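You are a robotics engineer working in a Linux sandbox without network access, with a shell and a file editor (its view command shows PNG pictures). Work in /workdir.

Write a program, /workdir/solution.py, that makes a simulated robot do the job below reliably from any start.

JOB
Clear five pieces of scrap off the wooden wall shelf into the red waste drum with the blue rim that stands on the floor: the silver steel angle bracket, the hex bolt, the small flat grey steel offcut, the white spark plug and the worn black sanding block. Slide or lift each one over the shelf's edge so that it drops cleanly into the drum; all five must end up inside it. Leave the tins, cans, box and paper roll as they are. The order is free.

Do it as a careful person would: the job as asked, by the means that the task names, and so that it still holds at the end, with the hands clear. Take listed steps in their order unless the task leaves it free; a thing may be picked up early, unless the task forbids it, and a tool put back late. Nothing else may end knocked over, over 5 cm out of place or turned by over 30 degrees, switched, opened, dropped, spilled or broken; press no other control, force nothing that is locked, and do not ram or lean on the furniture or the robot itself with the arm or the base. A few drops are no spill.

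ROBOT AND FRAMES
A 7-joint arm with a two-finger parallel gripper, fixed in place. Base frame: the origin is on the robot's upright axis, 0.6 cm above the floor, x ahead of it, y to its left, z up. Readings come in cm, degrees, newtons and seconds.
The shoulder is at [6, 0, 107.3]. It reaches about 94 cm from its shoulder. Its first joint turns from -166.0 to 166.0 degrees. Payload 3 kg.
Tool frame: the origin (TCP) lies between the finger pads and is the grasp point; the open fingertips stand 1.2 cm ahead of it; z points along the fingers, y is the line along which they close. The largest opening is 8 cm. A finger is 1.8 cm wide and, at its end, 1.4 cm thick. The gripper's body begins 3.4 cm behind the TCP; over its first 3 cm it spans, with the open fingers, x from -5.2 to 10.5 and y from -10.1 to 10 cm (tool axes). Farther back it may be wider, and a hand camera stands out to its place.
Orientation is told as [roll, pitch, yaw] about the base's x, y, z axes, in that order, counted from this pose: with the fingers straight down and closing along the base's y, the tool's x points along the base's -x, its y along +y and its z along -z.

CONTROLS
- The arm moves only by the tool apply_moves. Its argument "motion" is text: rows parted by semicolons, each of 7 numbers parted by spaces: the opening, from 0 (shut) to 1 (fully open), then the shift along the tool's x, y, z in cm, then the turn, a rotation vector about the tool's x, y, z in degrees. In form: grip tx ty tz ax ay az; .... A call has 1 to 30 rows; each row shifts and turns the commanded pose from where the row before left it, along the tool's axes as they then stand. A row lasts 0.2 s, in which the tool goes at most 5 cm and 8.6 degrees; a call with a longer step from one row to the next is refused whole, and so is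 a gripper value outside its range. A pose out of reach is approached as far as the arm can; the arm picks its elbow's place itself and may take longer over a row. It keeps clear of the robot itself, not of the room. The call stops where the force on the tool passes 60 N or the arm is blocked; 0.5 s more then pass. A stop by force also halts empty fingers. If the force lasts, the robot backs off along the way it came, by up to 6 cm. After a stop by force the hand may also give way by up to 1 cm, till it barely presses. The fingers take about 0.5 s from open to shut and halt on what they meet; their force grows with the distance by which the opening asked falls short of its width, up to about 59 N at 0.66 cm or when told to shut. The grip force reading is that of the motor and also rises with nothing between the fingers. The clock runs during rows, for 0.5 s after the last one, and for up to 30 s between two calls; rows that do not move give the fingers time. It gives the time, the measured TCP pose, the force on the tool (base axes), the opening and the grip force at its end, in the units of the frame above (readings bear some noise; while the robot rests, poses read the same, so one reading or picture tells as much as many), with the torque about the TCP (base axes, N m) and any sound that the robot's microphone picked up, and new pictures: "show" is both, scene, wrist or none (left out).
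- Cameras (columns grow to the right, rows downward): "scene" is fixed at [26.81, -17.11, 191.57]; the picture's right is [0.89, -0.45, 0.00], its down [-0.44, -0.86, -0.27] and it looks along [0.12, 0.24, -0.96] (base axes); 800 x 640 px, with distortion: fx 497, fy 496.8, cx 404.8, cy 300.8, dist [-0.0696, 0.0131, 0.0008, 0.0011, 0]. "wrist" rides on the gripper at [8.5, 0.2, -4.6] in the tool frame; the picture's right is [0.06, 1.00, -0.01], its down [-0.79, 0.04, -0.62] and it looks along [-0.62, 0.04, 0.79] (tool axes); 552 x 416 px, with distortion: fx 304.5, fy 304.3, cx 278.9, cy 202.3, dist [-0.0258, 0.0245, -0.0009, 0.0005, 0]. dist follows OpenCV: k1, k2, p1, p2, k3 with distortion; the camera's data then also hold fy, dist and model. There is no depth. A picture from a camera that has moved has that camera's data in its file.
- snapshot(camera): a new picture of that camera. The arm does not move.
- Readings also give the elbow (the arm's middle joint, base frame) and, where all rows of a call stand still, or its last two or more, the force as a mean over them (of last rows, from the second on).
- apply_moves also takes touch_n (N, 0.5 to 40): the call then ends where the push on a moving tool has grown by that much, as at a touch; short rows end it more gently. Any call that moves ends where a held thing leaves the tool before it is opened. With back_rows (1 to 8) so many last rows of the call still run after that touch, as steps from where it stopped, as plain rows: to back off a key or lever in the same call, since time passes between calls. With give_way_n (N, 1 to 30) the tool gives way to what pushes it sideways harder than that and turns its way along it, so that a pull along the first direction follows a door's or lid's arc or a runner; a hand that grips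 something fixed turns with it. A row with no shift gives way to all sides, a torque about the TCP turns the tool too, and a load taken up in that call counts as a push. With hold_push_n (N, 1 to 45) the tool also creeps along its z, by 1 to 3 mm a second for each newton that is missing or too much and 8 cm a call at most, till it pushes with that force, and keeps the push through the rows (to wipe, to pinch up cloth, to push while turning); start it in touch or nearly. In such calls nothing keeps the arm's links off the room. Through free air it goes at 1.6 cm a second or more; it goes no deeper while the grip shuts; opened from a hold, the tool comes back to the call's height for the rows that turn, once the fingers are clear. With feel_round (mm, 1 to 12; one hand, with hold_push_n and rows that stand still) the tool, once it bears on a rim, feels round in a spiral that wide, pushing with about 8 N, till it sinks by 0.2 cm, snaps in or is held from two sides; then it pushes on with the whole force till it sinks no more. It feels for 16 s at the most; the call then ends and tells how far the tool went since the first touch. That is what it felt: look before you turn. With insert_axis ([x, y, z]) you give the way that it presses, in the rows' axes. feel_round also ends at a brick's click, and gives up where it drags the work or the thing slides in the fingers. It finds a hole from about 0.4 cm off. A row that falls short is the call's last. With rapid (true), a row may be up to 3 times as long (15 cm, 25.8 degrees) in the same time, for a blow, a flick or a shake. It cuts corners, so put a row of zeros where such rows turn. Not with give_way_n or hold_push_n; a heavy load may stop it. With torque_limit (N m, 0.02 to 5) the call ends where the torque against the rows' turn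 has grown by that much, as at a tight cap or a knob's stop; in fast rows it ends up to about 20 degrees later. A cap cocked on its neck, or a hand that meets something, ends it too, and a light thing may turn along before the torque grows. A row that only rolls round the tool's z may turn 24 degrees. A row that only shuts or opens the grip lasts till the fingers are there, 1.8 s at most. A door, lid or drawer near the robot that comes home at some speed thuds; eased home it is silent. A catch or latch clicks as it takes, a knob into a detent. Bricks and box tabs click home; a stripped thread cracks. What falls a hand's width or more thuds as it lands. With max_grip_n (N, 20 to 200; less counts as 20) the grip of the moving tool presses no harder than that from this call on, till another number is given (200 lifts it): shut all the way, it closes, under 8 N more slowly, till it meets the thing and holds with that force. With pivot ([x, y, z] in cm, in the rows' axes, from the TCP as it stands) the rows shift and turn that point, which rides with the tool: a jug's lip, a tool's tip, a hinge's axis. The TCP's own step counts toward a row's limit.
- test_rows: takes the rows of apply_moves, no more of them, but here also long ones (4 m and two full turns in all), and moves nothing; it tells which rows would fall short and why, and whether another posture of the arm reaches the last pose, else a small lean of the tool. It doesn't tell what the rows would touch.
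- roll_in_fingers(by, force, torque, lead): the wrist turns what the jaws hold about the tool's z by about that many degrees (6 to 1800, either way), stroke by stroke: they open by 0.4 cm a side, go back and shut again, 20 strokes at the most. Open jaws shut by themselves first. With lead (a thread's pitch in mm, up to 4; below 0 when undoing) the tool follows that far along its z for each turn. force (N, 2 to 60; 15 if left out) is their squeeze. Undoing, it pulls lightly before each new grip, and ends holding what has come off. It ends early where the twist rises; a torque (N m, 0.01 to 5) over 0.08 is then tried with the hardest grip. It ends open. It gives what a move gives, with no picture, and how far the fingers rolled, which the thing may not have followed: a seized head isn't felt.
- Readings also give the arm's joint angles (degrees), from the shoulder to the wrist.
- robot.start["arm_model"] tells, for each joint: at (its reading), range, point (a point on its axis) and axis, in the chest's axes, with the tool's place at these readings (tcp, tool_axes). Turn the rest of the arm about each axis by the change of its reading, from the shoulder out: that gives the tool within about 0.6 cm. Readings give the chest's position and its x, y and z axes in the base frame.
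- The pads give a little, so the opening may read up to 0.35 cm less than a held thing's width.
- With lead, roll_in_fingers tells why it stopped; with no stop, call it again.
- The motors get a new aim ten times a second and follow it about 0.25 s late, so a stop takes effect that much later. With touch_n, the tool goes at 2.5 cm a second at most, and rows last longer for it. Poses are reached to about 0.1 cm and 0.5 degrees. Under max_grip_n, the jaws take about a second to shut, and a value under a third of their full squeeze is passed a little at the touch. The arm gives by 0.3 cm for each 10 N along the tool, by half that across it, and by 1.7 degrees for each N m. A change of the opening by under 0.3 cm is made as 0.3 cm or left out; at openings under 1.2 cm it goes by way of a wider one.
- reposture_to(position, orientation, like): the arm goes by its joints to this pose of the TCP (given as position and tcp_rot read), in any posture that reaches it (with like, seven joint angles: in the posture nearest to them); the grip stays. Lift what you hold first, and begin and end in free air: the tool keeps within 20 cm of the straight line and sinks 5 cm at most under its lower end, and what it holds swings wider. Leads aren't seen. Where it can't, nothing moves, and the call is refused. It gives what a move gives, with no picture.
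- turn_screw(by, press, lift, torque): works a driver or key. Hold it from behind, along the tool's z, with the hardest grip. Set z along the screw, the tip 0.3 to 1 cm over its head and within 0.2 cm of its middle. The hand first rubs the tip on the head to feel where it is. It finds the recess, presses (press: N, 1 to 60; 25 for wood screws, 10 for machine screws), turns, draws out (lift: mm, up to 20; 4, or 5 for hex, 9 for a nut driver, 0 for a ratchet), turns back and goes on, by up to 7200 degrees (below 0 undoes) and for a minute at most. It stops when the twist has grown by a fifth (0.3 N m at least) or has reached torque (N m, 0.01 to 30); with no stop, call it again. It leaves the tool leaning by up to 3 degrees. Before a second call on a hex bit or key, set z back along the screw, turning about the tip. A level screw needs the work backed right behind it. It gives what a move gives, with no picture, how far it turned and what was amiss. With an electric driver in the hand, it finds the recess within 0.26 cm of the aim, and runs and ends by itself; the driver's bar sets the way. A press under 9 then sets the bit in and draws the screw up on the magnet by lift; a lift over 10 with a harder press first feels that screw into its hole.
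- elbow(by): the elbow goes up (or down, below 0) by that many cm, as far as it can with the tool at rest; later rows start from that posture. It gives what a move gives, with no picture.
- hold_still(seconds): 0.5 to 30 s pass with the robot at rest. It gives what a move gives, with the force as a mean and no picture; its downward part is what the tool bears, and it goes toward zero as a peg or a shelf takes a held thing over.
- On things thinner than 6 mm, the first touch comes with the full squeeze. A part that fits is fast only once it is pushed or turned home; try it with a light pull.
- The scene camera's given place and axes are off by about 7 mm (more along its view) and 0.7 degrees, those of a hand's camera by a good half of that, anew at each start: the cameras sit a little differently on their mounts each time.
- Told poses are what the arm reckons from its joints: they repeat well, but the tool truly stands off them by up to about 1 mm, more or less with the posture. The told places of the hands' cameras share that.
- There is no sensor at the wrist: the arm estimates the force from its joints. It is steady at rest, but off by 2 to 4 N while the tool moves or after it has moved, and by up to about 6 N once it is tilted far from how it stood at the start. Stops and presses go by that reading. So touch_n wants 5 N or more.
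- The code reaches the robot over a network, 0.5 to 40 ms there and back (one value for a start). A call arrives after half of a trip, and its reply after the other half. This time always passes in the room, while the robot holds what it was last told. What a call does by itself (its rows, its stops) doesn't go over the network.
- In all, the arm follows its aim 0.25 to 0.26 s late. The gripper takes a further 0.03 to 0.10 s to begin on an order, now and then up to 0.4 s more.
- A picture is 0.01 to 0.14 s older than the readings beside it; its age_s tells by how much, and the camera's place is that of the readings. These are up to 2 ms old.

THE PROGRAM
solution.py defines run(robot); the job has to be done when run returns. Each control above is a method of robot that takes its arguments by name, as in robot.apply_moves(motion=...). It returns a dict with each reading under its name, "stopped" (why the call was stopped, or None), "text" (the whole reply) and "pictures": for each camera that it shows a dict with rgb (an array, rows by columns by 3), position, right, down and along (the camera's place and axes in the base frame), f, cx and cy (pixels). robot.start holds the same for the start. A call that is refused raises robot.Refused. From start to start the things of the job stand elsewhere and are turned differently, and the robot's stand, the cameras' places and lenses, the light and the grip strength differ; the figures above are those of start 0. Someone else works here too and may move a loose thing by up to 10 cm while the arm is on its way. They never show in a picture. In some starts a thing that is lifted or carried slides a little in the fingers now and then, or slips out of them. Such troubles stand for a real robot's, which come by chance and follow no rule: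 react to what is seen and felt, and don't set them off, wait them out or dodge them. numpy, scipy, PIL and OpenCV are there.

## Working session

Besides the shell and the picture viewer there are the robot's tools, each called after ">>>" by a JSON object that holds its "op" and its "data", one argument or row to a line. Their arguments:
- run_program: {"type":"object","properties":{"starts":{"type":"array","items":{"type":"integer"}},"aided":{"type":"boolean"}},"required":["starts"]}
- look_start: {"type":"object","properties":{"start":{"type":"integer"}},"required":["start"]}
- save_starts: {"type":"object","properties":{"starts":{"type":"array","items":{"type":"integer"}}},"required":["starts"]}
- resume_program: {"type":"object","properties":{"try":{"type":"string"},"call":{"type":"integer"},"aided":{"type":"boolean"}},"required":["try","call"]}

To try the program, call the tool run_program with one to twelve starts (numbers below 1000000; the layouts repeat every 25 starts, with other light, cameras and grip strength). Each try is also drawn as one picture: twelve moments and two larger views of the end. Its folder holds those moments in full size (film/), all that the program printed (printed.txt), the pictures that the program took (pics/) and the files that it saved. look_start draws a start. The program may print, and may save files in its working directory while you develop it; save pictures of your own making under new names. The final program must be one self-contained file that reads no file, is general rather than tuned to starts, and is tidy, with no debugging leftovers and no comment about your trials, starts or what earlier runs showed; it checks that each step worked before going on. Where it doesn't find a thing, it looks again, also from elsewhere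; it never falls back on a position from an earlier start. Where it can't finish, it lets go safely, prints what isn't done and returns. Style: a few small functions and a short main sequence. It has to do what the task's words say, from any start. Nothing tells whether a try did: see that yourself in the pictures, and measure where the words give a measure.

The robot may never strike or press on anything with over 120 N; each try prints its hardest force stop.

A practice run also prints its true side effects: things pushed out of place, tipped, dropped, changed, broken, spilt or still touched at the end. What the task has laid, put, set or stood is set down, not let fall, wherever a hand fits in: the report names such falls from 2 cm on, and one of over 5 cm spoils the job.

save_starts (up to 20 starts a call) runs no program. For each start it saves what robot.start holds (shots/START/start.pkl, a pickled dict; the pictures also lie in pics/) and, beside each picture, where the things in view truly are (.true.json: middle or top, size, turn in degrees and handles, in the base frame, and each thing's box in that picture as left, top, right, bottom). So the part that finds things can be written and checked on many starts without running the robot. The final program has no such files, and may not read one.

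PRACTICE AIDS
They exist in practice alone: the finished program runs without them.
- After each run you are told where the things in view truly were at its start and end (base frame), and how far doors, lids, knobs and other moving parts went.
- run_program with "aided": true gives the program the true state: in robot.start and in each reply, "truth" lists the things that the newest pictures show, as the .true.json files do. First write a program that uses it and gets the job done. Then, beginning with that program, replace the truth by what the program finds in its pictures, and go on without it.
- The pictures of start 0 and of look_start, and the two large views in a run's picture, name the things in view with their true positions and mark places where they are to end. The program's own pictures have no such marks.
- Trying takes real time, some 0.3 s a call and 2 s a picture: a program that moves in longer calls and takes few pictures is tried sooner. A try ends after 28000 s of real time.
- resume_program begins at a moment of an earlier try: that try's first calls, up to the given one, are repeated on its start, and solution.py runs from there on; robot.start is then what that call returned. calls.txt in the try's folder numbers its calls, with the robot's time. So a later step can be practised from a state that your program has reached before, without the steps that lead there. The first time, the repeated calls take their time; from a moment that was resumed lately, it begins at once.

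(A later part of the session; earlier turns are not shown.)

```bash
cd /workdir; ls dev dev/rooms runs; cat dev/mk.sh; wc -l dev/[a-h]_*.py dev/z_debug.py
```

```text
dev:
a_base.py
b_arm.py
c_view.py
core.py
d_things.py
drops.py
e_route.py
f_plan.py
g_hand.py
h_main.py
hand.py
held.py
mk.sh
old
room_1.pkl
room_10.pkl
room_11.pkl
room_13.pkl
room_14.pkl
room_15.pkl
room_17.pkl
room_25.pkl
room_3.pkl
room_37.pkl
room_4.pkl
room_6.pkl
room_7.pkl
rooms
rp.py
sheet.py
shelf0.py
t1.py
t10.py
t11.py
t12.py
t2.py
t3.py
t4.py
t5.py
t6.py
t7.py
t8.py
t9.py
u.py
x_survey.py
z_debug.py

dev/rooms:
1.pkl
10.pkl
11.pkl
12.pkl
13.pkl
14.pkl
15.pkl
17.pkl
2.pkl
25.pkl
3.pkl
37.pkl
4.pkl
5.pkl
6.pkl
7.pkl
8.pkl
9.pkl

runs:
003_start0
004_start3
004_start6
005_start1
005_start10
005_start11
005_start13
005_start14
005_start15
005_start17
005_start25
005_start33
005_start37
005_start4
005_start7
009_start13
010_start3
011_start12
011_start2
011_start3
011_start5
011_start8
011_start9
012_start9
013_start9
014_start9
015_start9
016_start9
017_start9
018_start9
019_start9
020_start9
021_start5
022_start3
cd /workdir/dev; cat [a-h]_*.py > core.py
if [ "$1" = final ]; then cp core.py ../solution.py; else cat core.py z_debug.py > ../solution.py; fi
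   62 dev/a_base.py
   94 dev/b_arm.py
  146 dev/c_view.py
  206 dev/d_things.py
  156 dev/e_route.py
  146 dev/f_plan.py
  101 dev/g_hand.py
  117 dev/h_main.py
   71 dev/z_debug.py
 1099 total
```

```bash
cd /workdir/dev; cat a_base.py b_arm.py c_view.py
```

```text
import collections
import itertools

import cv2
import numpy as np
from scipy.optimize import least_squares, minimize
from scipy.sparse import csr_matrix
from scipy.sparse.csgraph import dijkstra
from scipy.spatial import KDTree
from scipy.spatial.transform import Rotation

UP = np.array([0.0, 0.0, 1.0])
FINGERS_DOWN = np.diag([-1.0, 1.0, -1.0])
SHELF_LENGTH, SHELF_DEPTH, SHELF_NOMINAL_HEIGHT = 131.5, 33.5, 92.0
COLLAR = 12.0
RANDOM = np.random.default_rng(0)


def unit(v):
    v = np.asarray(v, float)
    return v / np.linalg.norm(v, axis=-1, keepdims=True)


def turn(axes, angles):
    return Rotation.from_euler(axes, angles, degrees=True).as_matrix()


def grid(*ranges):
    return np.stack(np.meshgrid(*ranges, indexing="ij"), -1).reshape(-1, len(ranges)).astype(float)


def placed(points, pose):
    """Points of a thing that stands at pose (x, y, z, yaw)."""
    c, s = np.cos(np.radians(pose[3])), np.sin(np.radians(pose[3]))
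    return np.asarray(points) @ np.array([[c, s, 0], [-s, c, 0], [0, 0, 1]]) + pose[:3]


def local(points, pose):
    """The inverse of placed."""
    return placed(points - pose[:3], [0, 0, 0, -pose[3]])


def bearing(points):
    return np.degrees(np.arctan2(points[..., 1], points[..., 0]))


def first(pair):
    return pair[0]


SPHERE = unit([p for p in grid(*[(-1, 0, 1)] * 3) if p.any()])


def climb(score, x, steps, fineness):
    """The nearest maximum of score, to within fineness times the first steps; returns (score, place)."""
    x, moves = np.array(x, float), np.diag(steps)[np.array(steps) != 0]
    simplex = np.vstack([np.zeros(len(moves)), np.eye(len(moves))])
    found = minimize(lambda k: -score(x + k @ moves), simplex[0], method="Nelder-Mead",
                     options={"initial_simplex": simplex, "xatol": fineness, "fatol": np.inf, "maxfev": 300})
    return -found.fun, x + found.x @ moves


# ---------------------------------------------------------------- the arm

FINGER_BALLS = 10


class Arm:
    """Kinematics of the arm, and its shape as balls (x, y, z, radius). Methods take many postures at once."""

    def __init__(self, start):
        model = start["arm_model"]
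        chest, axes = np.array(start["chest position"]), np.array(start["chest axes"])
        self.at, self.range = np.array(model["at"]), np.array(model["range"])
        self.points = chest + np.array(model["point"]) @ axes
        self.axes = unit(np.array(model["axis"]) @ axes)
        self.tcp = chest + np.array(model["tcp"]) @ axes
        self.tool_axes = Rotation.from_matrix((np.array(model["tool_axes"]) @ axes).T).as_matrix()
        camera, (p, R) = start["pictures"]["wrist"], pose_of(start)
        self.lens = (camera["position"] - p) @ R
        self.lens_axes = np.array([camera["right"], camera["down"], camera["along"]]) @ R
        wrist, along, side = self.points[4], self.axes[4], self.axes[5]
        self.forearm = np.array([[*(wrist - back * along + out * side), radius] for back, out, radius in
                                 [(0, 0, 6), (0, 7, 7), (8, 8, 6.5), (16, 6, 7), (24, 1, 7.5), (32, 0, 8)]])
        self.elbow = np.array([[*(self.points[3] + out * self.axes[3]), 8] for out in (-5, 5)])

    def hand(self, gap):
        """Balls of the hand in the tool frame; the first FINGER_BALLS are the fingers'."""
        finger = [(0.35, 0.7, 0.6, 0.7), (-0.35, 0.7, 0.6, 0.7), (0, 0.8, -0.3, 1), (0, 1.3, -1.5, 1.15), (0, 1.7, -2.7, 1.2)]
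        balls = [(x, side * (gap / 2 + y), z, r) for side in (1, -1) for x, y, z, r in finger]
        balls += [(0, y, -5.4, 2.25) for y in np.linspace(-8, 8, 9)]
        balls += [(0, y, z, 3.3 - abs(y) / 10) for y in np.linspace(-7.6, 7.6, 7) for z in (-8, -10.4)]
        balls += [(x, y, z, 1.1) for x in (-1.1, 1.1) for y in (-9.2, 9.2) for z in (-4.4, -6.4, -8.4, -10.4)]
        balls += [(-3.6, 0, z, 2.4) for z in (-6, -7.6)] + [(x, -6.5, -13, 3) for x in (-2.2, 2.2)]
        balls += [(0, 0, z, 5) for z in (-14, -18, -22, -25.5)]
        camera = self.lens - 1.5 * self.lens_axes[2]
        balls += [(*camera, 2.6)] + [(*(camera + share * ([3, 0, -10] - camera)), 1.2) for share in (0.45, 0.7)]
        return np.array(balls)

    def links(self, q):
        """Rotation and shift of each link from where it stood at the start."""
        R, t, motions = np.eye(3)[None], np.zeros((1, 3)), []
        for angle, axis, point in zip(np.radians(q - self.at).T, self.axes, self.points):
            pivot = t + R @ point
            R = R @ Rotation.from_rotvec(angle[:, None] * axis).as_matrix()
            t = pivot - R @ point
            motions.append((R, t))
        return motions

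    def tool(self, q):
        R, t = self.links(q)[-1]
        return t + R @ self.tcp, R @ self.tool_axes

    def balls(self, q, hand):
        *_, (E, e), (F, f), _, (R, t) = self.links(q)
        return np.hstack([carried(hand, t + R @ self.tcp, R @ self.tool_axes), carried(self.forearm, f, F), carried(self.elbow, e, E)])

    def solve(self, p, R, seed, rounds=20):
        """The postures next to seed that put the tool at these poses, and which of them get there."""
        q = np.array(np.broadcast_to(seed, (len(p), 7)), float)
        for left in range(rounds, -1, -1):
            motions = self.links(q)
            last, shift = motions[-1]
            at = shift + last @ self.tcp
            twist = Rotation.from_matrix(R @ (last @ self.tool_axes).mT).as_rotvec()
            miss = np.hstack([p - at, 30 * twist])
            there = np.linalg.norm(miss, axis=1) < 0.05
            if there.all() or not left:
                return q, there
            J = np.stack([np.hstack([np.cross(M @ axis, at - t - M @ point), 30 * M @ axis])
                          for (M, t), axis, point in zip(motions, self.axes, self.points)], -1)
            step = (J.mT @ np.linalg.solve(J @ J.mT + np.eye(6), miss[..., None]))[..., 0]
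            step /= np.maximum(1, np.abs(step).max(1, keepdims=True) / 0.5)
            q = np.clip(q + np.degrees(step), self.range[:, 0] + 8, self.range[:, 1] - 8)

    def postures(self, p, R):
        """The postures with the elbow up for these poses, and which of them are within easy reach."""
        seed = np.tile([0.0, 0, 0, 110, 0, 70, 0], (len(p), 1))
        seed[:, 0] = bearing(p - self.points[0])
        spin = bearing(np.c_[R[:, 1, 1] - R[:, 0, 0], -R[:, 1, 0] - R[:, 0, 1]])
        seed[:, 6] = (seed[:, 0] - spin - self.range[6].mean() + 180) % 360 - 180 + self.range[6].mean()
        unwound = np.abs(seed[:, 6] - self.range[6].mean()) < 150
        q, there = self.solve(p, R, seed)
        return q, there & unwound & (q[:, 3] > 40)


def pose_of(reading):
    return np.array(reading["position"], float), turn("xyz", reading["tcp_rot"]) @ FINGERS_DOWN


def carried(balls, p, R):
    """The balls as they stand at each of the poses p, R."""
    centres = p[:, None] + balls[:, :3] @ R.mT
    return np.dstack([centres, np.broadcast_to(balls[:, 3], centres.shape[:2])])


# ---------------------------------------------------------------- pictures

class View:
    """A picture freed of distortion, with its camera's pose and the part of it that the arm doesn't hide."""

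    def __init__(self, camera, picture, arm_balls):
        self.camera = camera
        self.told = np.array(picture["position"]), np.array([picture["right"], picture["down"], picture["along"]])
        self.origin, self.axes = self.told
        self.focal = np.array([picture["f"], picture.get("fy", picture["f"])])
        self.centre = np.array([picture["cx"], picture["cy"]])
        lens = np.block([[np.diag(self.focal), self.centre[:, None]], [UP]])
        rgb = cv2.undistort(np.ascontiguousarray(picture["rgb"]), lens, np.array(picture.get("dist", np.zeros(5)), float))
        self.rgb = rgb
        self.logs = np.log(cv2.GaussianBlur(rgb.astype(np.float32), (0, 0), 0.8) + 4)
        self.warmth = self.logs[..., 0] - self.logs[..., 2]
        self.open = np.ones_like(self.warmth)
        rows, columns = self.open.shape
        rays = self.rays(grid(np.arange(rows), np.arange(columns))[:, ::-1])
        self.steepness = (np.clip(-unit(rays)[:, 2], 0, 1) ** 3).reshape(rows, columns).astype(np.float32)
        for ball in arm_balls:
            depth = (ball[:3] - self.origin) @ self.axes[2]
            if depth > 2 * ball[3]:
                paint(self.open, self.pixels(ball[:3] + SPHERE * (ball[3] + 0.3 + depth / 40)), 0)

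    def correct(self, error):
        """Take the camera's mounting error (shift and rotation vector, in its own axes) into account."""
        origin, axes = self.told
        self.origin, self.axes = origin + error[:3] @ axes, Rotation.from_rotvec(error[3:], degrees=True).as_matrix() @ axes

    def pixels(self, points):
        local = (points - self.origin) @ self.axes.T
        return local[..., :2] / np.maximum(local[..., 2:], 1.0) * self.focal + self.centre

    def scale(self, points):
        """Pixels to the centimetre at these points."""
        return self.focal[0] / np.linalg.norm(points - self.origin, axis=-1)

    def rays(self, pixels):
        return np.c_[(pixels - self.centre) / self.focal, np.ones(len(pixels))] @ self.axes

    def on_level(self, pixels, height):
        rays = self.rays(pixels)
        return self.origin + rays * (height - self.origin[2]) / rays[:, 2:]

    def sample(self, image, points):
        """The image's values at a 2-D array of points; 0 outside it."""
        return cv2.remap(image, self.pixels(points).astype(np.float32), None, cv2.INTER_LINEAR)


def paint(image, pixels, value):
    cv2.fillConvexPoly(image, cv2.convexHull(np.round(pixels * 16).astype(np.int32)), value, shift=4)


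def brown(view):
    """+1 where the picture is browner than the room at large, -1 where not, 0 where the arm is."""
    red, yellow = (d - np.percentile(d, 50 if view.camera == "scene" else 30) for d in np.moveaxis(-np.diff(view.logs), -1, 0))
    return np.where((red + yellow > 0.3) & (red > 0.08) & (yellow > 0.05), view.open, -view.open)


def rough_shelf(views):
    """Score and pose (x, y, z, yaw of the front left corner) of the long brown board with a bare front edge."""
    u, v = np.arange(-140, 140.0), np.arange(15, 130.0)
    level = grid(u, v, [SHELF_NOMINAL_HEIGHT]).reshape(len(u), len(v), 3)
    pattern = np.zeros((round(SHELF_LENGTH) + 12, round(SHELF_DEPTH) + 6), np.float32)
    pattern[:, :16] = -1
    pattern[6:-6, 6:] = 0.2
    pattern[6:-6, 6:12] = 1
    images, best = [brown(view) for view in views], (-np.inf, None)
    for yaw in np.arange(-180, 180, 1.0):
        points = level @ turn("z", yaw).T
        top = np.clip(sum(view.sample(image, points) for view, image in zip(views, images)), -0.3, 1)
        score = cv2.matchTemplate(top, pattern, cv2.TM_CCORR) / pattern.clip(0).sum()
        i, j = np.unravel_index(score.argmax(), score.shape)
        if score[i, j] > best[0]:
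            best = score[i, j], np.array([*points[i + 6, j + 6], yaw])
    return best


def grain_matches(views, shelf, reach):
    """Pairs of pixels in two views that show the same bit of wood grain, sought up to reach cm apart."""
    cell, half, span = 0.2, 18, round(reach / 0.2)
    u, v = np.arange(-5, SHELF_LENGTH + 5, cell), np.arange(-5, SHELF_DEPTH + 5, cell)
    points = placed(grid(u, v, [0]), shelf).reshape(len(u), len(v), 3)
    inside = np.outer((u > 1) & (u < SHELF_LENGTH - 1), (v > 1) & (v < SHELF_DEPTH - 1))
    tops = []
    for view in views:
        wood = cv2.erode((view.sample(view.grey * view.open, points) < -0.5).astype(np.float32), np.ones((7, 7))) * inside
        bright = view.sample(view.logs[..., 0] + view.logs[..., 1], points) * wood
        fine, broad = (cv2.GaussianBlur(bright, (0, 0), s) / (cv2.GaussianBlur(wood, (0, 0), s) + 1e-6) for s in (1.2, 5))
        tops.append(((fine - broad) * wood, cv2.blur(wood, (2 * half, 2 * half))))
    matches = []
    for a, b in itertools.combinations(range(len(views)), 2):
        pairs = []
        for i, j in itertools.product(range(48, len(u) - 44, 25), range(48, len(v) - 44, 25)):
            if min(tops[a][1][i, j], tops[b][1][i, j]) < 0.75:
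                continue
            area, patch = (tops[k][0][i - w:i + w, j - w:j + w] for k, w in ((b, half + span), (a, half)))
            alike = cv2.matchTemplate(area, patch, cv2.TM_CCOEFF_NORMED)
            m, n = np.unravel_index(alike.argmax(), alike.shape)
            if alike[m, n] > 0.55 and 0 < min(m, n) and max(m, n) < 2 * span:
                peak = [k - span + (s[0] - s[2]) / (2 * (s[0] - 2 * s[1] + s[2]) - 1e-9)
                        for k, s in ((m, alike[m - 1:m + 2, n]), (n, alike[m, n - 1:n + 2]))]
                pairs.append([points[i, j], points[i, j] + turn("z", shelf[3]) @ [*peak, 0] * cell])
        if pairs:
            pairs = np.array(pairs)
            matches.append((views[a], views[a].pixels(pairs[:, 0]), views[b], views[b].pixels(pairs[:, 1])))
    return matches


def calibrate(views, shelf):
    """The cameras' mounting errors and the shelf's height that make the wood grain agree in all views."""
    spread = np.array([0.3, 0.3, 0.6] + [0.35] * 3 + [0.6, 0.6, 1.2] + [0.6] * 3 + [3.0])
    guess = np.r_[np.zeros(12), shelf[2]]

    def misfit(x, matches):
        for view in views:
            view.correct(x[:6] if view.camera == "wrist" else x[6:12])
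        apart = [(a.on_level(pa, x[12]) - b.on_level(pb, x[12]))[:, :2].ravel() for a, pa, b, pb in matches]
        return np.concatenate(apart + [0.1 * (x - guess) / spread])

    x = guess
    for reach, scale in ((4.0, 0.3), (1.0, 0.1)):
        matches = grain_matches(views, np.r_[shelf[:2], x[12], shelf[3]], reach)
        x = least_squares(misfit, x, loss="soft_l1", f_scale=scale, args=(matches,)).x
        x = least_squares(misfit, x, loss="cauchy", f_scale=scale, args=(matches,)).x
    misfit(x, [])
    return {"wrist": x[:6], "scene": x[6:12]}, x[12]


def wood_levels(views, shelf):
    """Warmth of the grey things and of the wood, as one camera shows them."""
    points = placed(grid(np.arange(2, SHELF_LENGTH - 2, 0.5), np.arange(2, SHELF_DEPTH - 2, 0.5), [0]), shelf)[None]
    warmth = np.concatenate([view.sample(view.warmth, points)[view.sample(view.open, points) > 0.99] for view in views])
    grey, wood = np.percentile(warmth, [8, 70])
    for _ in range(5):
        cut = (grey + wood) / 2
        grey, wood = np.median(warmth[warmth < cut]), np.median(warmth[warmth >= cut])
    return grey, wood


def greyness(view, levels):
    grey, wood = levels
    return np.clip(((wood - view.warmth) / (wood - grey) - 0.45) * 5, -1, 1).astype(np.float32)
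```

```bash
cd /workdir/dev; cat d_things.py
```

```text
# ---------------------------------------------------------------- shapes, and finding them by their outlines

def slab(x, y, z):
    return grid(x, y, z)


def ring(radius, corners=16):
    angles = np.linspace(0, 2 * np.pi, corners, endpoint=False)
    return radius * np.c_[np.cos(angles), np.sin(angles)]


def upright(radius, height):
    return np.array([(x, y, z) for z in (0, height) for x, y in ring(radius)])


def rod(ends, heights, radius):
    return np.array([(x, y, z + h) for x, h in zip(ends, heights) for y, z in ring(radius, 8)])


# Each shape is a list of convex parts, given by their corners, with x along the thing.
SHELF = [slab((0, SHELF_LENGTH), (0, SHELF_DEPTH), (-2.5, 0))]
SURELY_SHELF = [slab((0.4, SHELF_LENGTH - 0.4), (0.3, SHELF_DEPTH - 0.5), (-2.2, 0))]
ROLL, BOX = "paper roll", "box"
BLOCK, BRACKET, PLUG, BOLT, OFFCUT = SCRAP = "sanding block", "angle bracket", "spark plug", "hex bolt", "steel offcut"
STANDING = {BOX: [slab((-4, 4), (-6, 6), (0, 27))], "big tin": [upright(6, 14)], "small tin": [upright(5, 7)],
            **{f"can {k}": [upright(3.2, 20)] for k in (1, 2, 3)}}
SHAPES = {
    **STANDING,
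    ROLL: [upright(6, 72)],
    BLOCK: [np.vstack([slab((-6.05, 6.05), (-2.6, 2.6), (0.4, 2.9)), slab((-5.4, 5.4), (-3.3, 3.3), (0.4, 2.9)),
                       slab((-5.4, 5.4), (-2.6, 2.6), (3.4,))])],
    BRACKET: [slab((-7, 7), (-2.2, 2.2), (0, 0.4)), slab((6.6, 7), (-2.2, 2.2), (0, 5))],
    PLUG: [rod((-4.15, -3.3), (0.5, 0.5), 0.3), rod((-3.3, 0.3), (0.55, 0.75), 0.55),
           rod((0.3, 1.8), (0.8, 0.85), 0.9), rod((1.8, 4.1), (0.85, 0.95), 0.6)],
    BOLT: [rod((-2, 1.3), (0.6, 1.05), 0.6), rod((1.3, 2), (1.05, 1.15), 1.15)],
    OFFCUT: [np.vstack([slab((-2.5, 2.5), (-1,), (0, 0.3)), slab((-2.5, 1.7), (1,), (0, 0.3))])],
}


def piece_of(name):
    return name.split(",")[0]


def outline(view, parts, pose):
    """The window of the picture in which the shape shows, and its mask there."""
    corners = [view.pixels(placed(part, pose)) for part in parts]
    every, size = np.vstack(corners), view.open.shape[::-1]
    low, high = (np.clip(edge, 0, size).astype(int) for edge in (every.min(0) - 1, every.max(0) + 3))
    window, (width, height) = np.s_[low[1]:high[1], low[0]:high[0]], high - low
    if not width * height:
        return window, np.zeros((height, width), np.float32)
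    fine = 4 if width * height < 6000 else 2
    mask = np.zeros((height * fine, width * fine), np.uint8)
    for pixels in corners:
        paint(mask, (pixels - low + 0.5) * fine - 0.5, 255)
    return window, cv2.resize(mask, (width, height), interpolation=cv2.INTER_AREA) * np.float32(1 / 255)


def covered(view, parts, pose):
    window, mask = outline(view, parts, pose)
    image = np.zeros_like(view.open)
    image[window] = mask
    return image


def cover(evidence, parts, pose):
    """The sum of the evidence, a list of (view, image), inside the shape's outlines."""
    total = 0.0
    for view, image in evidence:
        window, mask = outline(view, parts, pose)
        total += float(np.vdot(image[window], mask))
    return total


def fit(evidence, parts, pose, step=1.0, fineness=0.03):
    """Shift and turn the shape on its level to where it covers most evidence; returns (score, pose)."""
    def moved(x):
        return np.r_[placed([x[0], x[1], 0], pose), pose[3] + x[2]]
    twist = 0 if is_round(parts) else step * 60 / np.abs(np.vstack(parts)[:, :2]).max()
    score, x = climb(lambda x: cover(evidence, parts, moved(x)), np.zeros(3), [step, step, twist], fineness)
    return score, moved(x)


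def is_round(parts):
    return np.ptp(np.linalg.norm(parts[0][:, :2], axis=1)) < 0.01 and len(parts[0]) > 8


def search(evidence, parts, shelf, near=None):
    """The best place for the shape anywhere on the shelf, or about near; returns (score, pose)."""
    step = np.clip(np.ptp(np.vstack(parts)[:, 1]) / 4, 0.6, 1.5)
    spots = placed(grid(np.arange(-1, SHELF_LENGTH + 1, step), np.arange(-1, SHELF_DEPTH, step), [0]), shelf)
    middle = parts[0][:, 2].mean()
    core = np.array([spots + UP * min(middle, 1), spots + UP * max(min(middle, 1), middle / 2)])
    seen = np.vstack([view.sample(image, core) for view, image in evidence])
    likely = seen.sum(0) + np.minimum(seen, 0).sum(0) > 0.3
    if near is not None:
        likely &= np.linalg.norm(spots - near[:3], axis=1) < 16
    if not likely.any():
        return 0.0, None
    spots, rng = spots[likely], np.random.default_rng(0)
    probes = np.vstack([rng.dirichlet(np.full(len(part), 1 / len(part)), 80 // len(parts)) @ part for part in parts])
    yaws = [0] if is_round(parts) else np.arange(0, 360, 15)
    rough = np.concatenate([sum(view.sample(image, spots[:, None] + placed(probes, [0, 0, 0, yaw])).sum(1) * view.scale(spots) ** 2
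                                for view, image in evidence) for yaw in yaws])
    poses = np.c_[np.tile(spots, (len(yaws), 1)), np.repeat(yaws, len(spots))]
    tried = []
    while len(tried) < (4 if is_round(parts) else 10) and rough.max() > -np.inf:
        pose = poses[rough.argmax()]
        tried.append(fit(evidence, parts, pose, step, 0.4))
        rough[(np.linalg.norm(poses[:, :2] - pose[:2], axis=1) < 4 * step) & (np.cos(np.radians(poses[:, 3] - pose[3])) > 0.6)] = -np.inf
    return max((fit(evidence, parts, pose, step / 2, 0.05) for _, pose in sorted(tried, key=first)[-2:]), key=first)


def find_drum(views, shelf):
    """Middle (x, y, z) and radius of the drum's rim, from its blue collar; None if it doesn't show."""
    evidence = []
    for view in views:
        blue = np.clip((np.percentile(view.warmth, 30) - view.warmth - 0.4) * 5, -1, 1)
        evidence.append((view, (blue * view.open * (1 - covered(view, SHELF, shelf))).astype(np.float32)))

    def collar(radius):
        top, low = (np.c_[ring(r, 20), np.full(20, z)] for r, z in ((radius, 0), (radius - 1, -COLLAR)))
        return [np.array([top[k - 1], top[k], low[k - 1], low[k]]) for k in range(20)]

    spots = placed(grid(np.arange(0, SHELF_LENGTH + 20, 2.5), np.arange(-90, 15, 2.5), [0]), shelf) * [1, 1, 0]
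    spots = np.vstack([spots + UP * z for z in (48, 54, 60, 66)])
    probes = np.array([part.mean(0) for part in collar(18)])
    rough = sum(view.sample(cv2.blur(image.clip(0), (7, 7)), spots[:, None] + probes).sum(1) for view, image in evidence)
    score, drum = climb(lambda x: cover(evidence, collar(x[3]), [*x[:3], 0]), [*spots[rough.argmax()], 18], [2, 2, 4, 1], 0.03)
    return drum if score > 0.4 * cover([(v, np.abs(e)) for v, e in evidence], collar(drum[3]), [*drum[:3], 0]) + 200 else None


class Room:
    """Where the shelf, the drum and the things on the shelf were last seen."""

    def __init__(self, shelf):
        self.shelf, self.drum, self.things = shelf, None, {}
        self.levels = self.errors = None

    @property
    def pieces(self):
        return [name for name in self.things if piece_of(name) in SCRAP]

    def learn(self, views):
        """Settle the cameras, the shelf and all on it from views that cover the shelf."""
        shelf = rough_shelf(views)[1]
        self.levels = {c: wood_levels([v for v in views if v.camera == c], shelf) for c in ("wrist", "scene")}
        for view in views:
            view.grey = greyness(view, self.levels[view.camera])
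        self.errors, height = calibrate(views, shelf)
        wood = [(view, -view.grey * view.open) for view in views]
        self.shelf = fit(wood, SHELF, np.r_[shelf[:2], height, shelf[3]], 3, 0.01)[1]
        self.drum = find_drum(views, self.shelf)
        self.find(views, [*STANDING, BLOCK])
        for name in [ROLL, *STANDING]:
            self.find(views, [name])
        self.find(views, [BRACKET, PLUG, BOLT, OFFCUT])

    def evidence(self, views, name):
        """Per view: positive where the named thing may well show, negative where it can't be."""
        result = []
        for view in views:
            others = np.zeros_like(view.open)
            for other, pose in self.things.items():
                if other != name:
                    others += covered(view, SHAPES[other], pose)
            if name == ROLL:
                image = -view.grey * (1 - covered(view, SHELF, self.shelf))
            else:
                image = np.minimum(view.grey, covered(view, SURELY_SHELF, self.shelf)) * (view.steepness if name in SCRAP else 1)
            result.append((view, image * view.open * (cv2.dilate(others, np.ones((3, 3))) == 0)))
        return result

    def find(self, views, names):
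        """Place the named things one by one, always the one next that explains most of what is left."""
        bounds = dict.fromkeys(names, np.inf)
        fresh = {}
        while bounds:
            name = max(bounds, key=bounds.get)
            if name not in fresh:
                bounds[name], fresh[name] = search(self.evidence(views, name), SHAPES[name], self.shelf)
                continue
            if fresh[name] is not None and self.agreement(views, name, fresh[name]) > 0.3:
                self.things[name] = fresh[name]
            del bounds[name]
            fresh = {}

    def agreement(self, views, name, pose):
        """From 1, the thing shows at this pose, through 0, hidden, to -1, bare wood there."""
        evidence = self.evidence(views, name)
        weight = cover([(view, np.abs(image)) for view, image in evidence], SHAPES[name], pose)
        return cover(evidence, SHAPES[name], pose) / (weight + 15)

    def refresh(self, views, target):
        """Follow the things that no longer show where they were, and fit the target anew."""
        for view in views:
            view.correct(self.errors[view.camera])
            view.grey = greyness(view, self.levels[view.camera])
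        for name, pose in list(self.things.items()):
            if name == target:
                self.things[name] = pose = fit(self.evidence(views, name), SHAPES[name], pose, 0.5)[1]
            if self.agreement(views, name, pose) < (0.4 if name == target else -0.2):
                del self.things[name]
                self.find(views, [name])
```

```bash
cd /workdir/dev; cat e_route.py f_plan.py
```

```text
# ---------------------------------------------------------------- keeping clear, and finding ways

# Space to keep out of, in the shelf's frame: the wall, what hangs on it, what stands beside the shelf.
WALL = slab((-60, 200), (SHELF_DEPTH, 60), (-90, 120))
FIXTURES = [WALL, slab((-60, 200), (29, 60), (21, 120)), slab((-60, 200), (19, 60), (46, 120)),
            slab((97, 114), (21.5, 60), (26, 50)), slab((133, 200), (17, 60), (-90, 120)),
            slab((143, 200), (-80, 60), (-90, 120)), slab((-60, 35), (-80, 0), (-90, -6))]
# Where things may stand as long as the shelf has not been looked over.
UNSEEN = [slab((-25, 155), (-2, 40), (-3, 27)), slab((100, 155), (10, 40), (0, 73)), slab((-60, 200), (-99, 40), (-90, 0))]
# In the base frame: the robot's stand, its shoulder, and the height of the scene camera.
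OWN_SPACE = [slab((-21, 17), (-13, 23), (0, 75)), slab((-2, 14), (-9, 9), (0, 110)), slab((-99, 120), (-99, 120), (174, 200))]
# How far a degree of each joint moves the hand, in cm.
STRIDE = np.array([1.0, 0.9, 0.7, 0.7, 0.35, 0.4, 0.2])


def solid(corners, pose, margin, rounded=False):
    """An upright box with rounded sides: (pose of its middle, half sizes, radius, distance to keep)."""
    half = np.ptp(corners, axis=0) / 2
    radius = half[0] * rounded
    return np.r_[placed(corners.min(0) + half, pose), pose[3]], half - [radius, radius, 0], radius, margin


def solids(room, names, margin):
    return [solid(part, room.things[name], margin + 0.5 * (name == ROLL), is_round(SHAPES[name]))
            for name in names if name in room.things for part in SHAPES[name]]


def furniture(room):
    """All that must not be touched at all."""
    result = solids(room, [*STANDING, ROLL], 0.2) + [solid(box, np.zeros(4), 0) for box in OWN_SPACE]
    result += [solid(box, room.shelf, 0.2) for box in FIXTURES + ([] if room.things else UNSEEN)]
    if room.drum is not None:
        x, y, height, radius = room.drum
        stave = slab((radius - 2, radius), (-radius / 5, radius / 5), (0, height))
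        result += [solid(stave, [x, y, 0, yaw], 0.7) for yaw in np.arange(0, 360, 22.5)]
    return result


def everything(room):
    return furniture(room) + solids(room, room.pieces, 0.2) + [solid(SHELF[0], room.shelf, 0.2)]


def clearance(balls, obstacles):
    """For each set of balls, the least room to spare towards the obstacles (up to 6 cm); negative if they don't fit."""
    least = np.full(balls.shape[:-1], 6, np.float32)
    px, py, pz, size = np.ascontiguousarray(np.moveaxis(balls, -1, 0), np.float32)
    bounds = slab(*[((axis - size).min(), (axis + size).max()) for axis in (px, py, pz)])
    for pose, half, radius, margin in obstacles:
        corners = local(bounds, pose)
        if (np.maximum(corners.min(0), -corners.max(0)) - half).max() < radius + 6:
            cx, cy, cz, hx, hy, hz, radius, margin, c, s = np.float32([*pose[:3], *half, radius, margin, *turn("z", pose[3])[:2, 0]])
            x, y, z = np.abs((px - cx) * c + (py - cy) * s) - hx, np.abs((py - cy) * c - (px - cx) * s) - hy, np.abs(pz - cz) - hz
            least = np.minimum(least, corner_distance(corner_distance(x, y) - radius, z) - size - margin)
    return least.min(-1).astype(float)


def corner_distance(x, y):
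    """Signed distance to the quarter plane of negative x and y."""
    return np.sqrt(np.maximum(x, 0) ** 2 + np.maximum(y, 0) ** 2) + np.minimum(np.maximum(x, y), 0)


def tightness(spare):
    return np.where(spare > 0, 5 * np.exp(-np.abs(spare)), np.inf)


def piece_balls(name, pose):
    """The piece as small balls."""
    points = np.vstack([a + share * (b - a) for share in (0, 1, 0.2, 0.4, 0.6, 0.8)
                        for part in SHAPES[name] for a, b in itertools.combinations(part, 2)])
    points = points[np.unique(np.round(points / np.ptp(points, axis=0) * [5, 2, 1.2]), axis=0, return_index=True)[1]]
    return np.c_[placed(points, pose), np.full(len(points), 0.2)]


def hazard(room, points):
    """How likely a thing that falls from these points ends neither on the shelf nor in the drum."""
    u, v, w = local(points, room.shelf).T
    inside = np.minimum(v, np.minimum(u, SHELF_LENGTH - u))
    off_shelf = np.where(w > 0, np.clip(1 - inside / (4 + w.clip(0) / 3), 0, 1) + w / 80, 1)
    off_drum = (np.linalg.norm(points[:, :2] - room.drum[:2], axis=1) - room.drum[3] + 6) / 5
    return np.minimum(off_shelf, off_drum).clip(0, 1)


class Router:
    """Finds ways of straight legs in joint space; load is the middle of a held piece in the tool frame."""

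    def __init__(self, room, arm, balls, load=None):
        self.room, self.arm, self.balls, self.load = room, arm, balls, load
        self.obstacles = everything(room)

    def spare(self, q):
        return clearance(self.arm.balls(q, self.balls), self.obstacles)

    def toll(self, q):
        """The cost of a centimetre at these postures. A way may begin too close to something."""
        slack = self.slack * np.exp(-np.linalg.norm((q - self.start) * STRIDE, axis=1) / 15)
        cost = 1 + 3 * tightness((self.spare(q) + slack) / 1.3)
        if self.load is not None:
            p, R = self.arm.tool(q)
            cost += 15 * hazard(self.room, p + R @ self.load)
        return cost

    def leg(self, a, b):
        length = np.linalg.norm((b - a) * STRIDE)
        q = np.linspace(a, b, int(length / 1.5) + 3)
        p = self.arm.tool(q)[0]
        if p[:, 2].min() < min(p[0, 2], p[-1, 2]) - 3 or np.linalg.norm(p - np.linspace(p[0], p[-1], len(p)), axis=1).max() > 14:
            return np.inf
        toll = self.toll(q)
        return length * toll.mean() + 4 * toll[-1]

    def scatter(self, start, end, count):
        """Postures about the two ends and all over the space between them."""
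        q = start + RANDOM.uniform(-0.5, 1.5, (count, 1)).clip(0, 1) * (end - start)
        p, R = self.arm.tool(q)
        u = local(p, self.room.shelf)[:, 0]
        spots = p + RANDOM.normal(size=p.shape) * RANDOM.choice([2, 5, 12], (count, 1))
        spots[::2] = placed(RANDOM.uniform([u.min() - 12, -28, 3], [u.max() + 12, 14, 42], spots[::2].shape), self.room.shelf)
        q[:, [0, 6]] += (bearing(spots) - bearing(p))[:, None]
        return self.arm.solve(spots, R, q, 6)[0]

    def chain(self, start, end, count):
        """The cheapest chain of short, free legs through scattered postures, or None."""
        q = np.vstack([start, end, self.scatter(start, end, count)])
        toll = self.toll(q)
        free = np.isfinite(toll)
        if not free[:2].all() or free.sum() < 20:
            return None
        q, toll = q[free], toll[free]
        apart, near = KDTree(q * STRIDE).query(q * STRIDE, 16)
        graph = csr_matrix(((apart * (toll[:, None] + toll[near]) / 2).ravel(), near.ravel(), np.arange(0, near.size + 1, 16)))
        graph, checked = graph.maximum(graph.T), {}
        for _ in range(60):
            before, path = dijkstra(graph, indices=1, return_predecessors=True)[1], [0]
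            while before[path[-1]] >= 0:
                path.append(before[path[-1]])
            for a, b in set(itertools.pairwise(path)) - set(checked):
                checked[a, b] = self.leg(q[a], q[b]) < np.inf
                if not checked[a, b]:
                    graph[a, b] = graph[b, a] = np.inf
            if all(map(checked.get, itertools.pairwise(path))):
                return q[path] if len(path) > 1 else None
        return None

    def way(self, start, end):
        """The postures to go through, or None."""
        self.start, self.slack = start, max(0, 0.2 - self.spare(start[None])[0])
        for count in (3000, 9000):
            q = self.chain(start, end, count)
            if q is not None:
                best = [(0, [])]
                for last in q[1:]:
                    best.append(min(((cost + self.leg(a, last), [*way, last]) for a, (cost, way) in zip(q, best)), key=first))
                return best[-1][1]
        return None


# ---------------------------------------------------------------- what to do with a piece

TAKE, DRAG, PUSH = "take", "drag", "push"
Action = collections.namedtuple("Action", "cost name kind p R gap width shift")
# Where a piece may be held: x along it, height of the fingertips, turn of the jaws, width, cost.
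HOLDS = {
    BLOCK: [(x, z, 0, 6.7, abs(x) / 3 + z / 3) for x in (0, -1.5, 1.5, -3, 3, -4.4, 4.4) for z in (0.6, 1.4)],
    BRACKET: [(x, 0, 0, 4.4, 0.3 + abs(x - 1.7) / 3) for x in (-5.8, -4.5, -3, -1, 1, 3)]
    + [(6.8, 2, 0, 4.4, 1.5), (6.8, 2.6, 90, 0.4, 0.5)],
    PLUG: [(1.05, 0, 0, 1.8, 0), (-1.2, 0, 0, 1.1, 0.6), (-2.5, 0, 0, 1.1, 1.2), (3.3, 0, 0, 1.2, 1)],
    BOLT: [(-0.5, 0, 0, 1.2, 0), (-1.3, 0, 0, 1.2, 0.8)],
    OFFCUT: [(x, 0, 0, 2.0, abs(x + 0.3)) for x in (-1.6, -0.3, 1)],
}
SKEWS = {BLOCK: (0, -7, 7), BRACKET: (0, -10, 10), PLUG: (0, -15, 15, -30, 30), BOLT: (0, -20, 20), OFFCUT: (0, -12, 12, -24, 24)}
# Where a fingertip may bear on a piece to drag it, or stand beside it to push it.
SPOTS = {
    (BLOCK, DRAG): grid((0, -2.5, 2.5, -4.6, 4.6), (0, -1.8, 1.8), (3.4,)),
    (BLOCK, PUSH): np.vstack([grid((-8.3, 8.3), (0, -2, 2), (1.5,)), grid((0, -2, 2), (-5.5, 5.5), (1.5,))]),
    (BRACKET, DRAG): grid((-6, -4, -1, 2, 4.5), (0,), (0.4,)),
    (PLUG, DRAG): np.array([(1.05, 0, 1.6), (-1, 0, 1.25), (-2.5, 0, 1.15)]),
    (BOLT, DRAG): np.array([(-0.8, 0, 1.4)]),
    (OFFCUT, DRAG): grid((-1.6, -0.3, 1), (0,), (0.3,)),
}


def lowest_tip(R, gap):
    """The point of the fingertips that touches a level top first, from the TCP."""
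    corners = slab((-0.9, 0.9), (-gap / 2 - 1.4, gap / 2 + 1.4), (1.2,)) @ R.mT
    lowest = corners[..., 2:] < corners[..., 2:].min(-2, keepdims=True) + 0.03
    return (corners * lowest).sum(-2) / lowest.sum(-2)


def room_for_hand(room, name, balls):
    """Room to spare for the hand at work on the named piece; negative where it would touch something else."""
    fits = clearance(balls, solids(room, set(room.pieces) - {name}, 0.3)) > 0
    fits &= clearance(balls[:, FINGER_BALLS:], [solid(SHELF[0], room.shelf, 0.4)]) > 0
    return np.where(fits, clearance(balls, furniture(room)), -1)


def off_piece(room, name, balls):
    """Whether nothing of the hand is in the piece's way, but for the fingertips."""
    parts = solids(room, [name], 0)
    return (clearance(balls[:, FINGER_BALLS:], parts) > 0.2) & (clearance(balls[:, :FINGER_BALLS] + [0, 0, 0.4, 0], parts) > 0)


def grasps(room, arm, name):
    """The ways to take the piece where it lies."""
    pose, found = room.things[name], []
    for (across, width), holds in itertools.groupby(HOLDS[name], lambda hold: hold[2:4]):
        holds = np.array(list(holds))
        for skew in SKEWS[piece_of(name)]:
            gap = min(8, (width + 1.8 * np.sin(np.radians(abs(skew)))) / np.cos(np.radians(skew)) + 1.8)
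            index, flip, lean = grid(range(len(holds)), (0, 180), np.arange(-56, 57, 7)).T
            x, z, _, _, cost = holds[index.astype(int)].T
            R = turn("yz", np.c_[lean, pose[3] + across + skew + flip]) @ FINGERS_DOWN
            p = placed(np.c_[x, 0 * x, z], pose) - lowest_tip(R, gap) * [0.5, 0.5, 1]
            balls = carried(arm.hand(gap), p, R)
            cost = cost + abs(skew) / 15 + (lean / 35) ** 2 + tightness(room_for_hand(room, name, balls) * off_piece(room, name, balls))
            found += [Action(cost[k], name, TAKE, p[k], R[k], gap, width, np.zeros(3)) for k in np.flatnonzero(cost < np.inf)]
    return found


def better_places(room, arm, name):
    """Straight shifts that bring the piece to where it is easier to take, as (cost, shift): the best of each heading."""
    pose, found = room.things[name], {}
    others = solids(room, set(room.things) - {name}, 0.5) + [solid(WALL, room.shelf, 0)]
    piece = piece_balls(name, pose)
    for heading, length in grid(np.arange(-210, 31, 20), (3, 6, 10, 15)):
        shift = placed([length, 0, 0], [0, 0, 0, room.shelf[3] + heading])
        spare = clearance(piece + np.linspace(0, 1, 12)[:, None, None] * np.r_[shift, 0], others)
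        u, v, _ = local(pose[:3] + shift, room.shelf)
        if spare.min() >= min(0, spare[0] - 0.05) and 4 < u < SHELF_LENGTH - 4 and v > 3 + np.ptp(np.vstack(SHAPES[name])[:, 0]) / 5:
            room.things[name] = pose + np.r_[shift, 0]
            ease = min([action.cost for action in grasps(room, arm, name)] + [8 + v / 5 - spare[-1] / 2])
            room.things[name] = pose
            cost = ease + length / 12 + np.exp(-spare[1:]).mean() + np.exp(-spare[-1] / 3)
            if cost < min([np.inf] + [other for (way, _), (other, _) in found.items() if way == heading]):
                found[heading, length] = cost, shift
    return sorted(found.values(), key=first)[:14]


def slides(room, arm, name):
    """The ways to draw the piece out with the shut fingers, or with one finger of the open hand."""
    pose, places, found = room.things[name], better_places(room, arm, name), []
    for kind, gap in itertools.product((DRAG, PUSH), (0, 8)):
        if (name, kind) not in SPOTS:
            continue
        side, lean, spin = RANDOM.uniform([-20, -52, 0], [20, 32, 360], (5000, 3)).T
        spots = placed(RANDOM.choice(SPOTS[name, kind], len(side)), pose)
        R = turn("xyz", np.c_[side, lean, spin]) @ FINGERS_DOWN
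        tips = R @ [0, 0, 1.2] + R[:, :, 1] * -np.sign(R[:, 2:, 1]) * (gap / 2 + (0.9 if gap or kind == DRAG else 0))
        p = spots - np.c_[tips[:, :2], lowest_tip(R, gap)[:, 2]]
        balls = carried(arm.hand(gap), p, R)
        spare = room_for_hand(room, name, balls) * off_piece(room, name, balls)
        cost = 1.5 + gap / 8 + (kind == PUSH) + (lean / 40) ** 2 + np.abs(side) / 20
        best = np.argsort(cost + tightness(spare))[:250]
        for ease, shift in places:
            along = [room_for_hand(room, name, balls[best] + np.r_[shift * share, 0]) for share in np.linspace(0.125, 1, 8)]
            ahead, aside, _ = local(pose[:3] - spots[best], [0, 0, 0, bearing(shift)]).T
            lever = np.abs(aside) / 4 if kind == DRAG else np.where(ahead > 2 * np.abs(aside), np.abs(aside), np.inf)
            total = cost[best] + ease + lever + tightness(np.min([spare[best], *along], axis=0))
            found += [Action(c, name, kind, p[k], R[k], gap, None, shift) for c, k in zip(total, best) if c < np.inf]
    return found


def approach(room, arm, action):
    """Two points through which the hand comes in to the action's place, and its posture at the first; None if it can't."""
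    balls, obstacles = arm.hand(action.gap), everything(room)
    back, front, across = -action.R[:, 2], turn("z", room.shelf[3]) @ [0, -1, 0], action.R[:, 1] * [1, 1, 0]
    ways = np.array([back, UP, back + UP, back + front / 2, UP + front / 2, UP + front, UP + 2 * front])
    outer, inner = (way / way[:, 2:] for way in (ways, ways - np.outer(ways @ across, across)))
    beside = np.vstack(SHAPES[action.name])
    beside = beside[np.linalg.norm(placed(beside, room.things[action.name]) - action.p, axis=1) < 7]
    rise = np.clip(room.shelf[2] + beside[:, 2].max(initial=0) + 2 - action.p[2], 1, 4.5)
    aboves = np.repeat(action.p + inner * rise, len(outer), 0)
    hovers = aboves + np.tile(outer * (5.5 - rise), (len(inner), 1))
    points = np.concatenate([np.linspace(aboves, action.p, 3, endpoint=False), np.linspace(hovers, aboves, 4, endpoint=False)])
    spare = clearance(carried(balls, points.reshape(-1, 3), action.R[None]), furniture(room) + solids(room, set(room.pieces) - {action.name}, 0.1))
    cost = tightness(spare).reshape(len(points), -1).mean(0) + np.linalg.norm(hovers - action.p - 5.5 * back, axis=1) / 20
    cost += tightness(clearance(carried(balls, hovers, action.R[None]), obstacles)) / 2
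    hover, above = hovers[cost.argmin()], aboves[cost.argmin()]
    q, there = arm.postures(np.array([hover, action.p, action.p + action.shift]), np.array([action.R] * 3))
    if cost.min() < np.inf and there.all() and clearance(arm.balls(q, balls[:0]), obstacles).min() > 0.5:
        return hover, above, q[0]
    return None


def releases(router):
    """Ways down into the drum, deepest first: the posture above it, and the point at which to let go."""
    room, arm = router.room, router.arm
    count, heights = 400, np.arange(16, -24, -3.0)
    spread = RANDOM.uniform(0, 1, (count, 1))
    tilt = Rotation.from_rotvec(RANDOM.normal(size=(count, 3)) * [20, 20, 0] * spread, degrees=True).as_matrix()
    R = tilt @ turn("z", RANDOM.uniform(0, 360, (count, 1))) @ FINGERS_DOWN
    entry = room.drum[:3] + RANDOM.normal(size=(count, 3)) * [8, 8, 0] * spread
    p = entry[:, None] + R[:, None, :, 2] / R[:, None, 2:, 2] * heights[:, None]
    p, R = p.reshape(-1, 3), np.repeat(R, len(heights), 0)
    q, there = arm.postures(p, R)
    spare = np.minimum.accumulate(np.where(there, router.spare(q) - 1, -1).reshape(count, -1), axis=1)
    piece = p + R @ router.load
    risk = hazard(room, piece).reshape(count, -1)
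    cost = piece[:, 2].reshape(count, -1) / 3 + tightness(spare) + 10 * risk[:, :1] + np.where(risk > 0, np.inf, 0)
    q, p = q.reshape(count, -1, 7), p.reshape(count, -1, 3)
    return [(cost[k].min(), q[k, 0], p[k, cost[k].argmin()]) for k in range(count) if cost[k].min() < np.inf]
```

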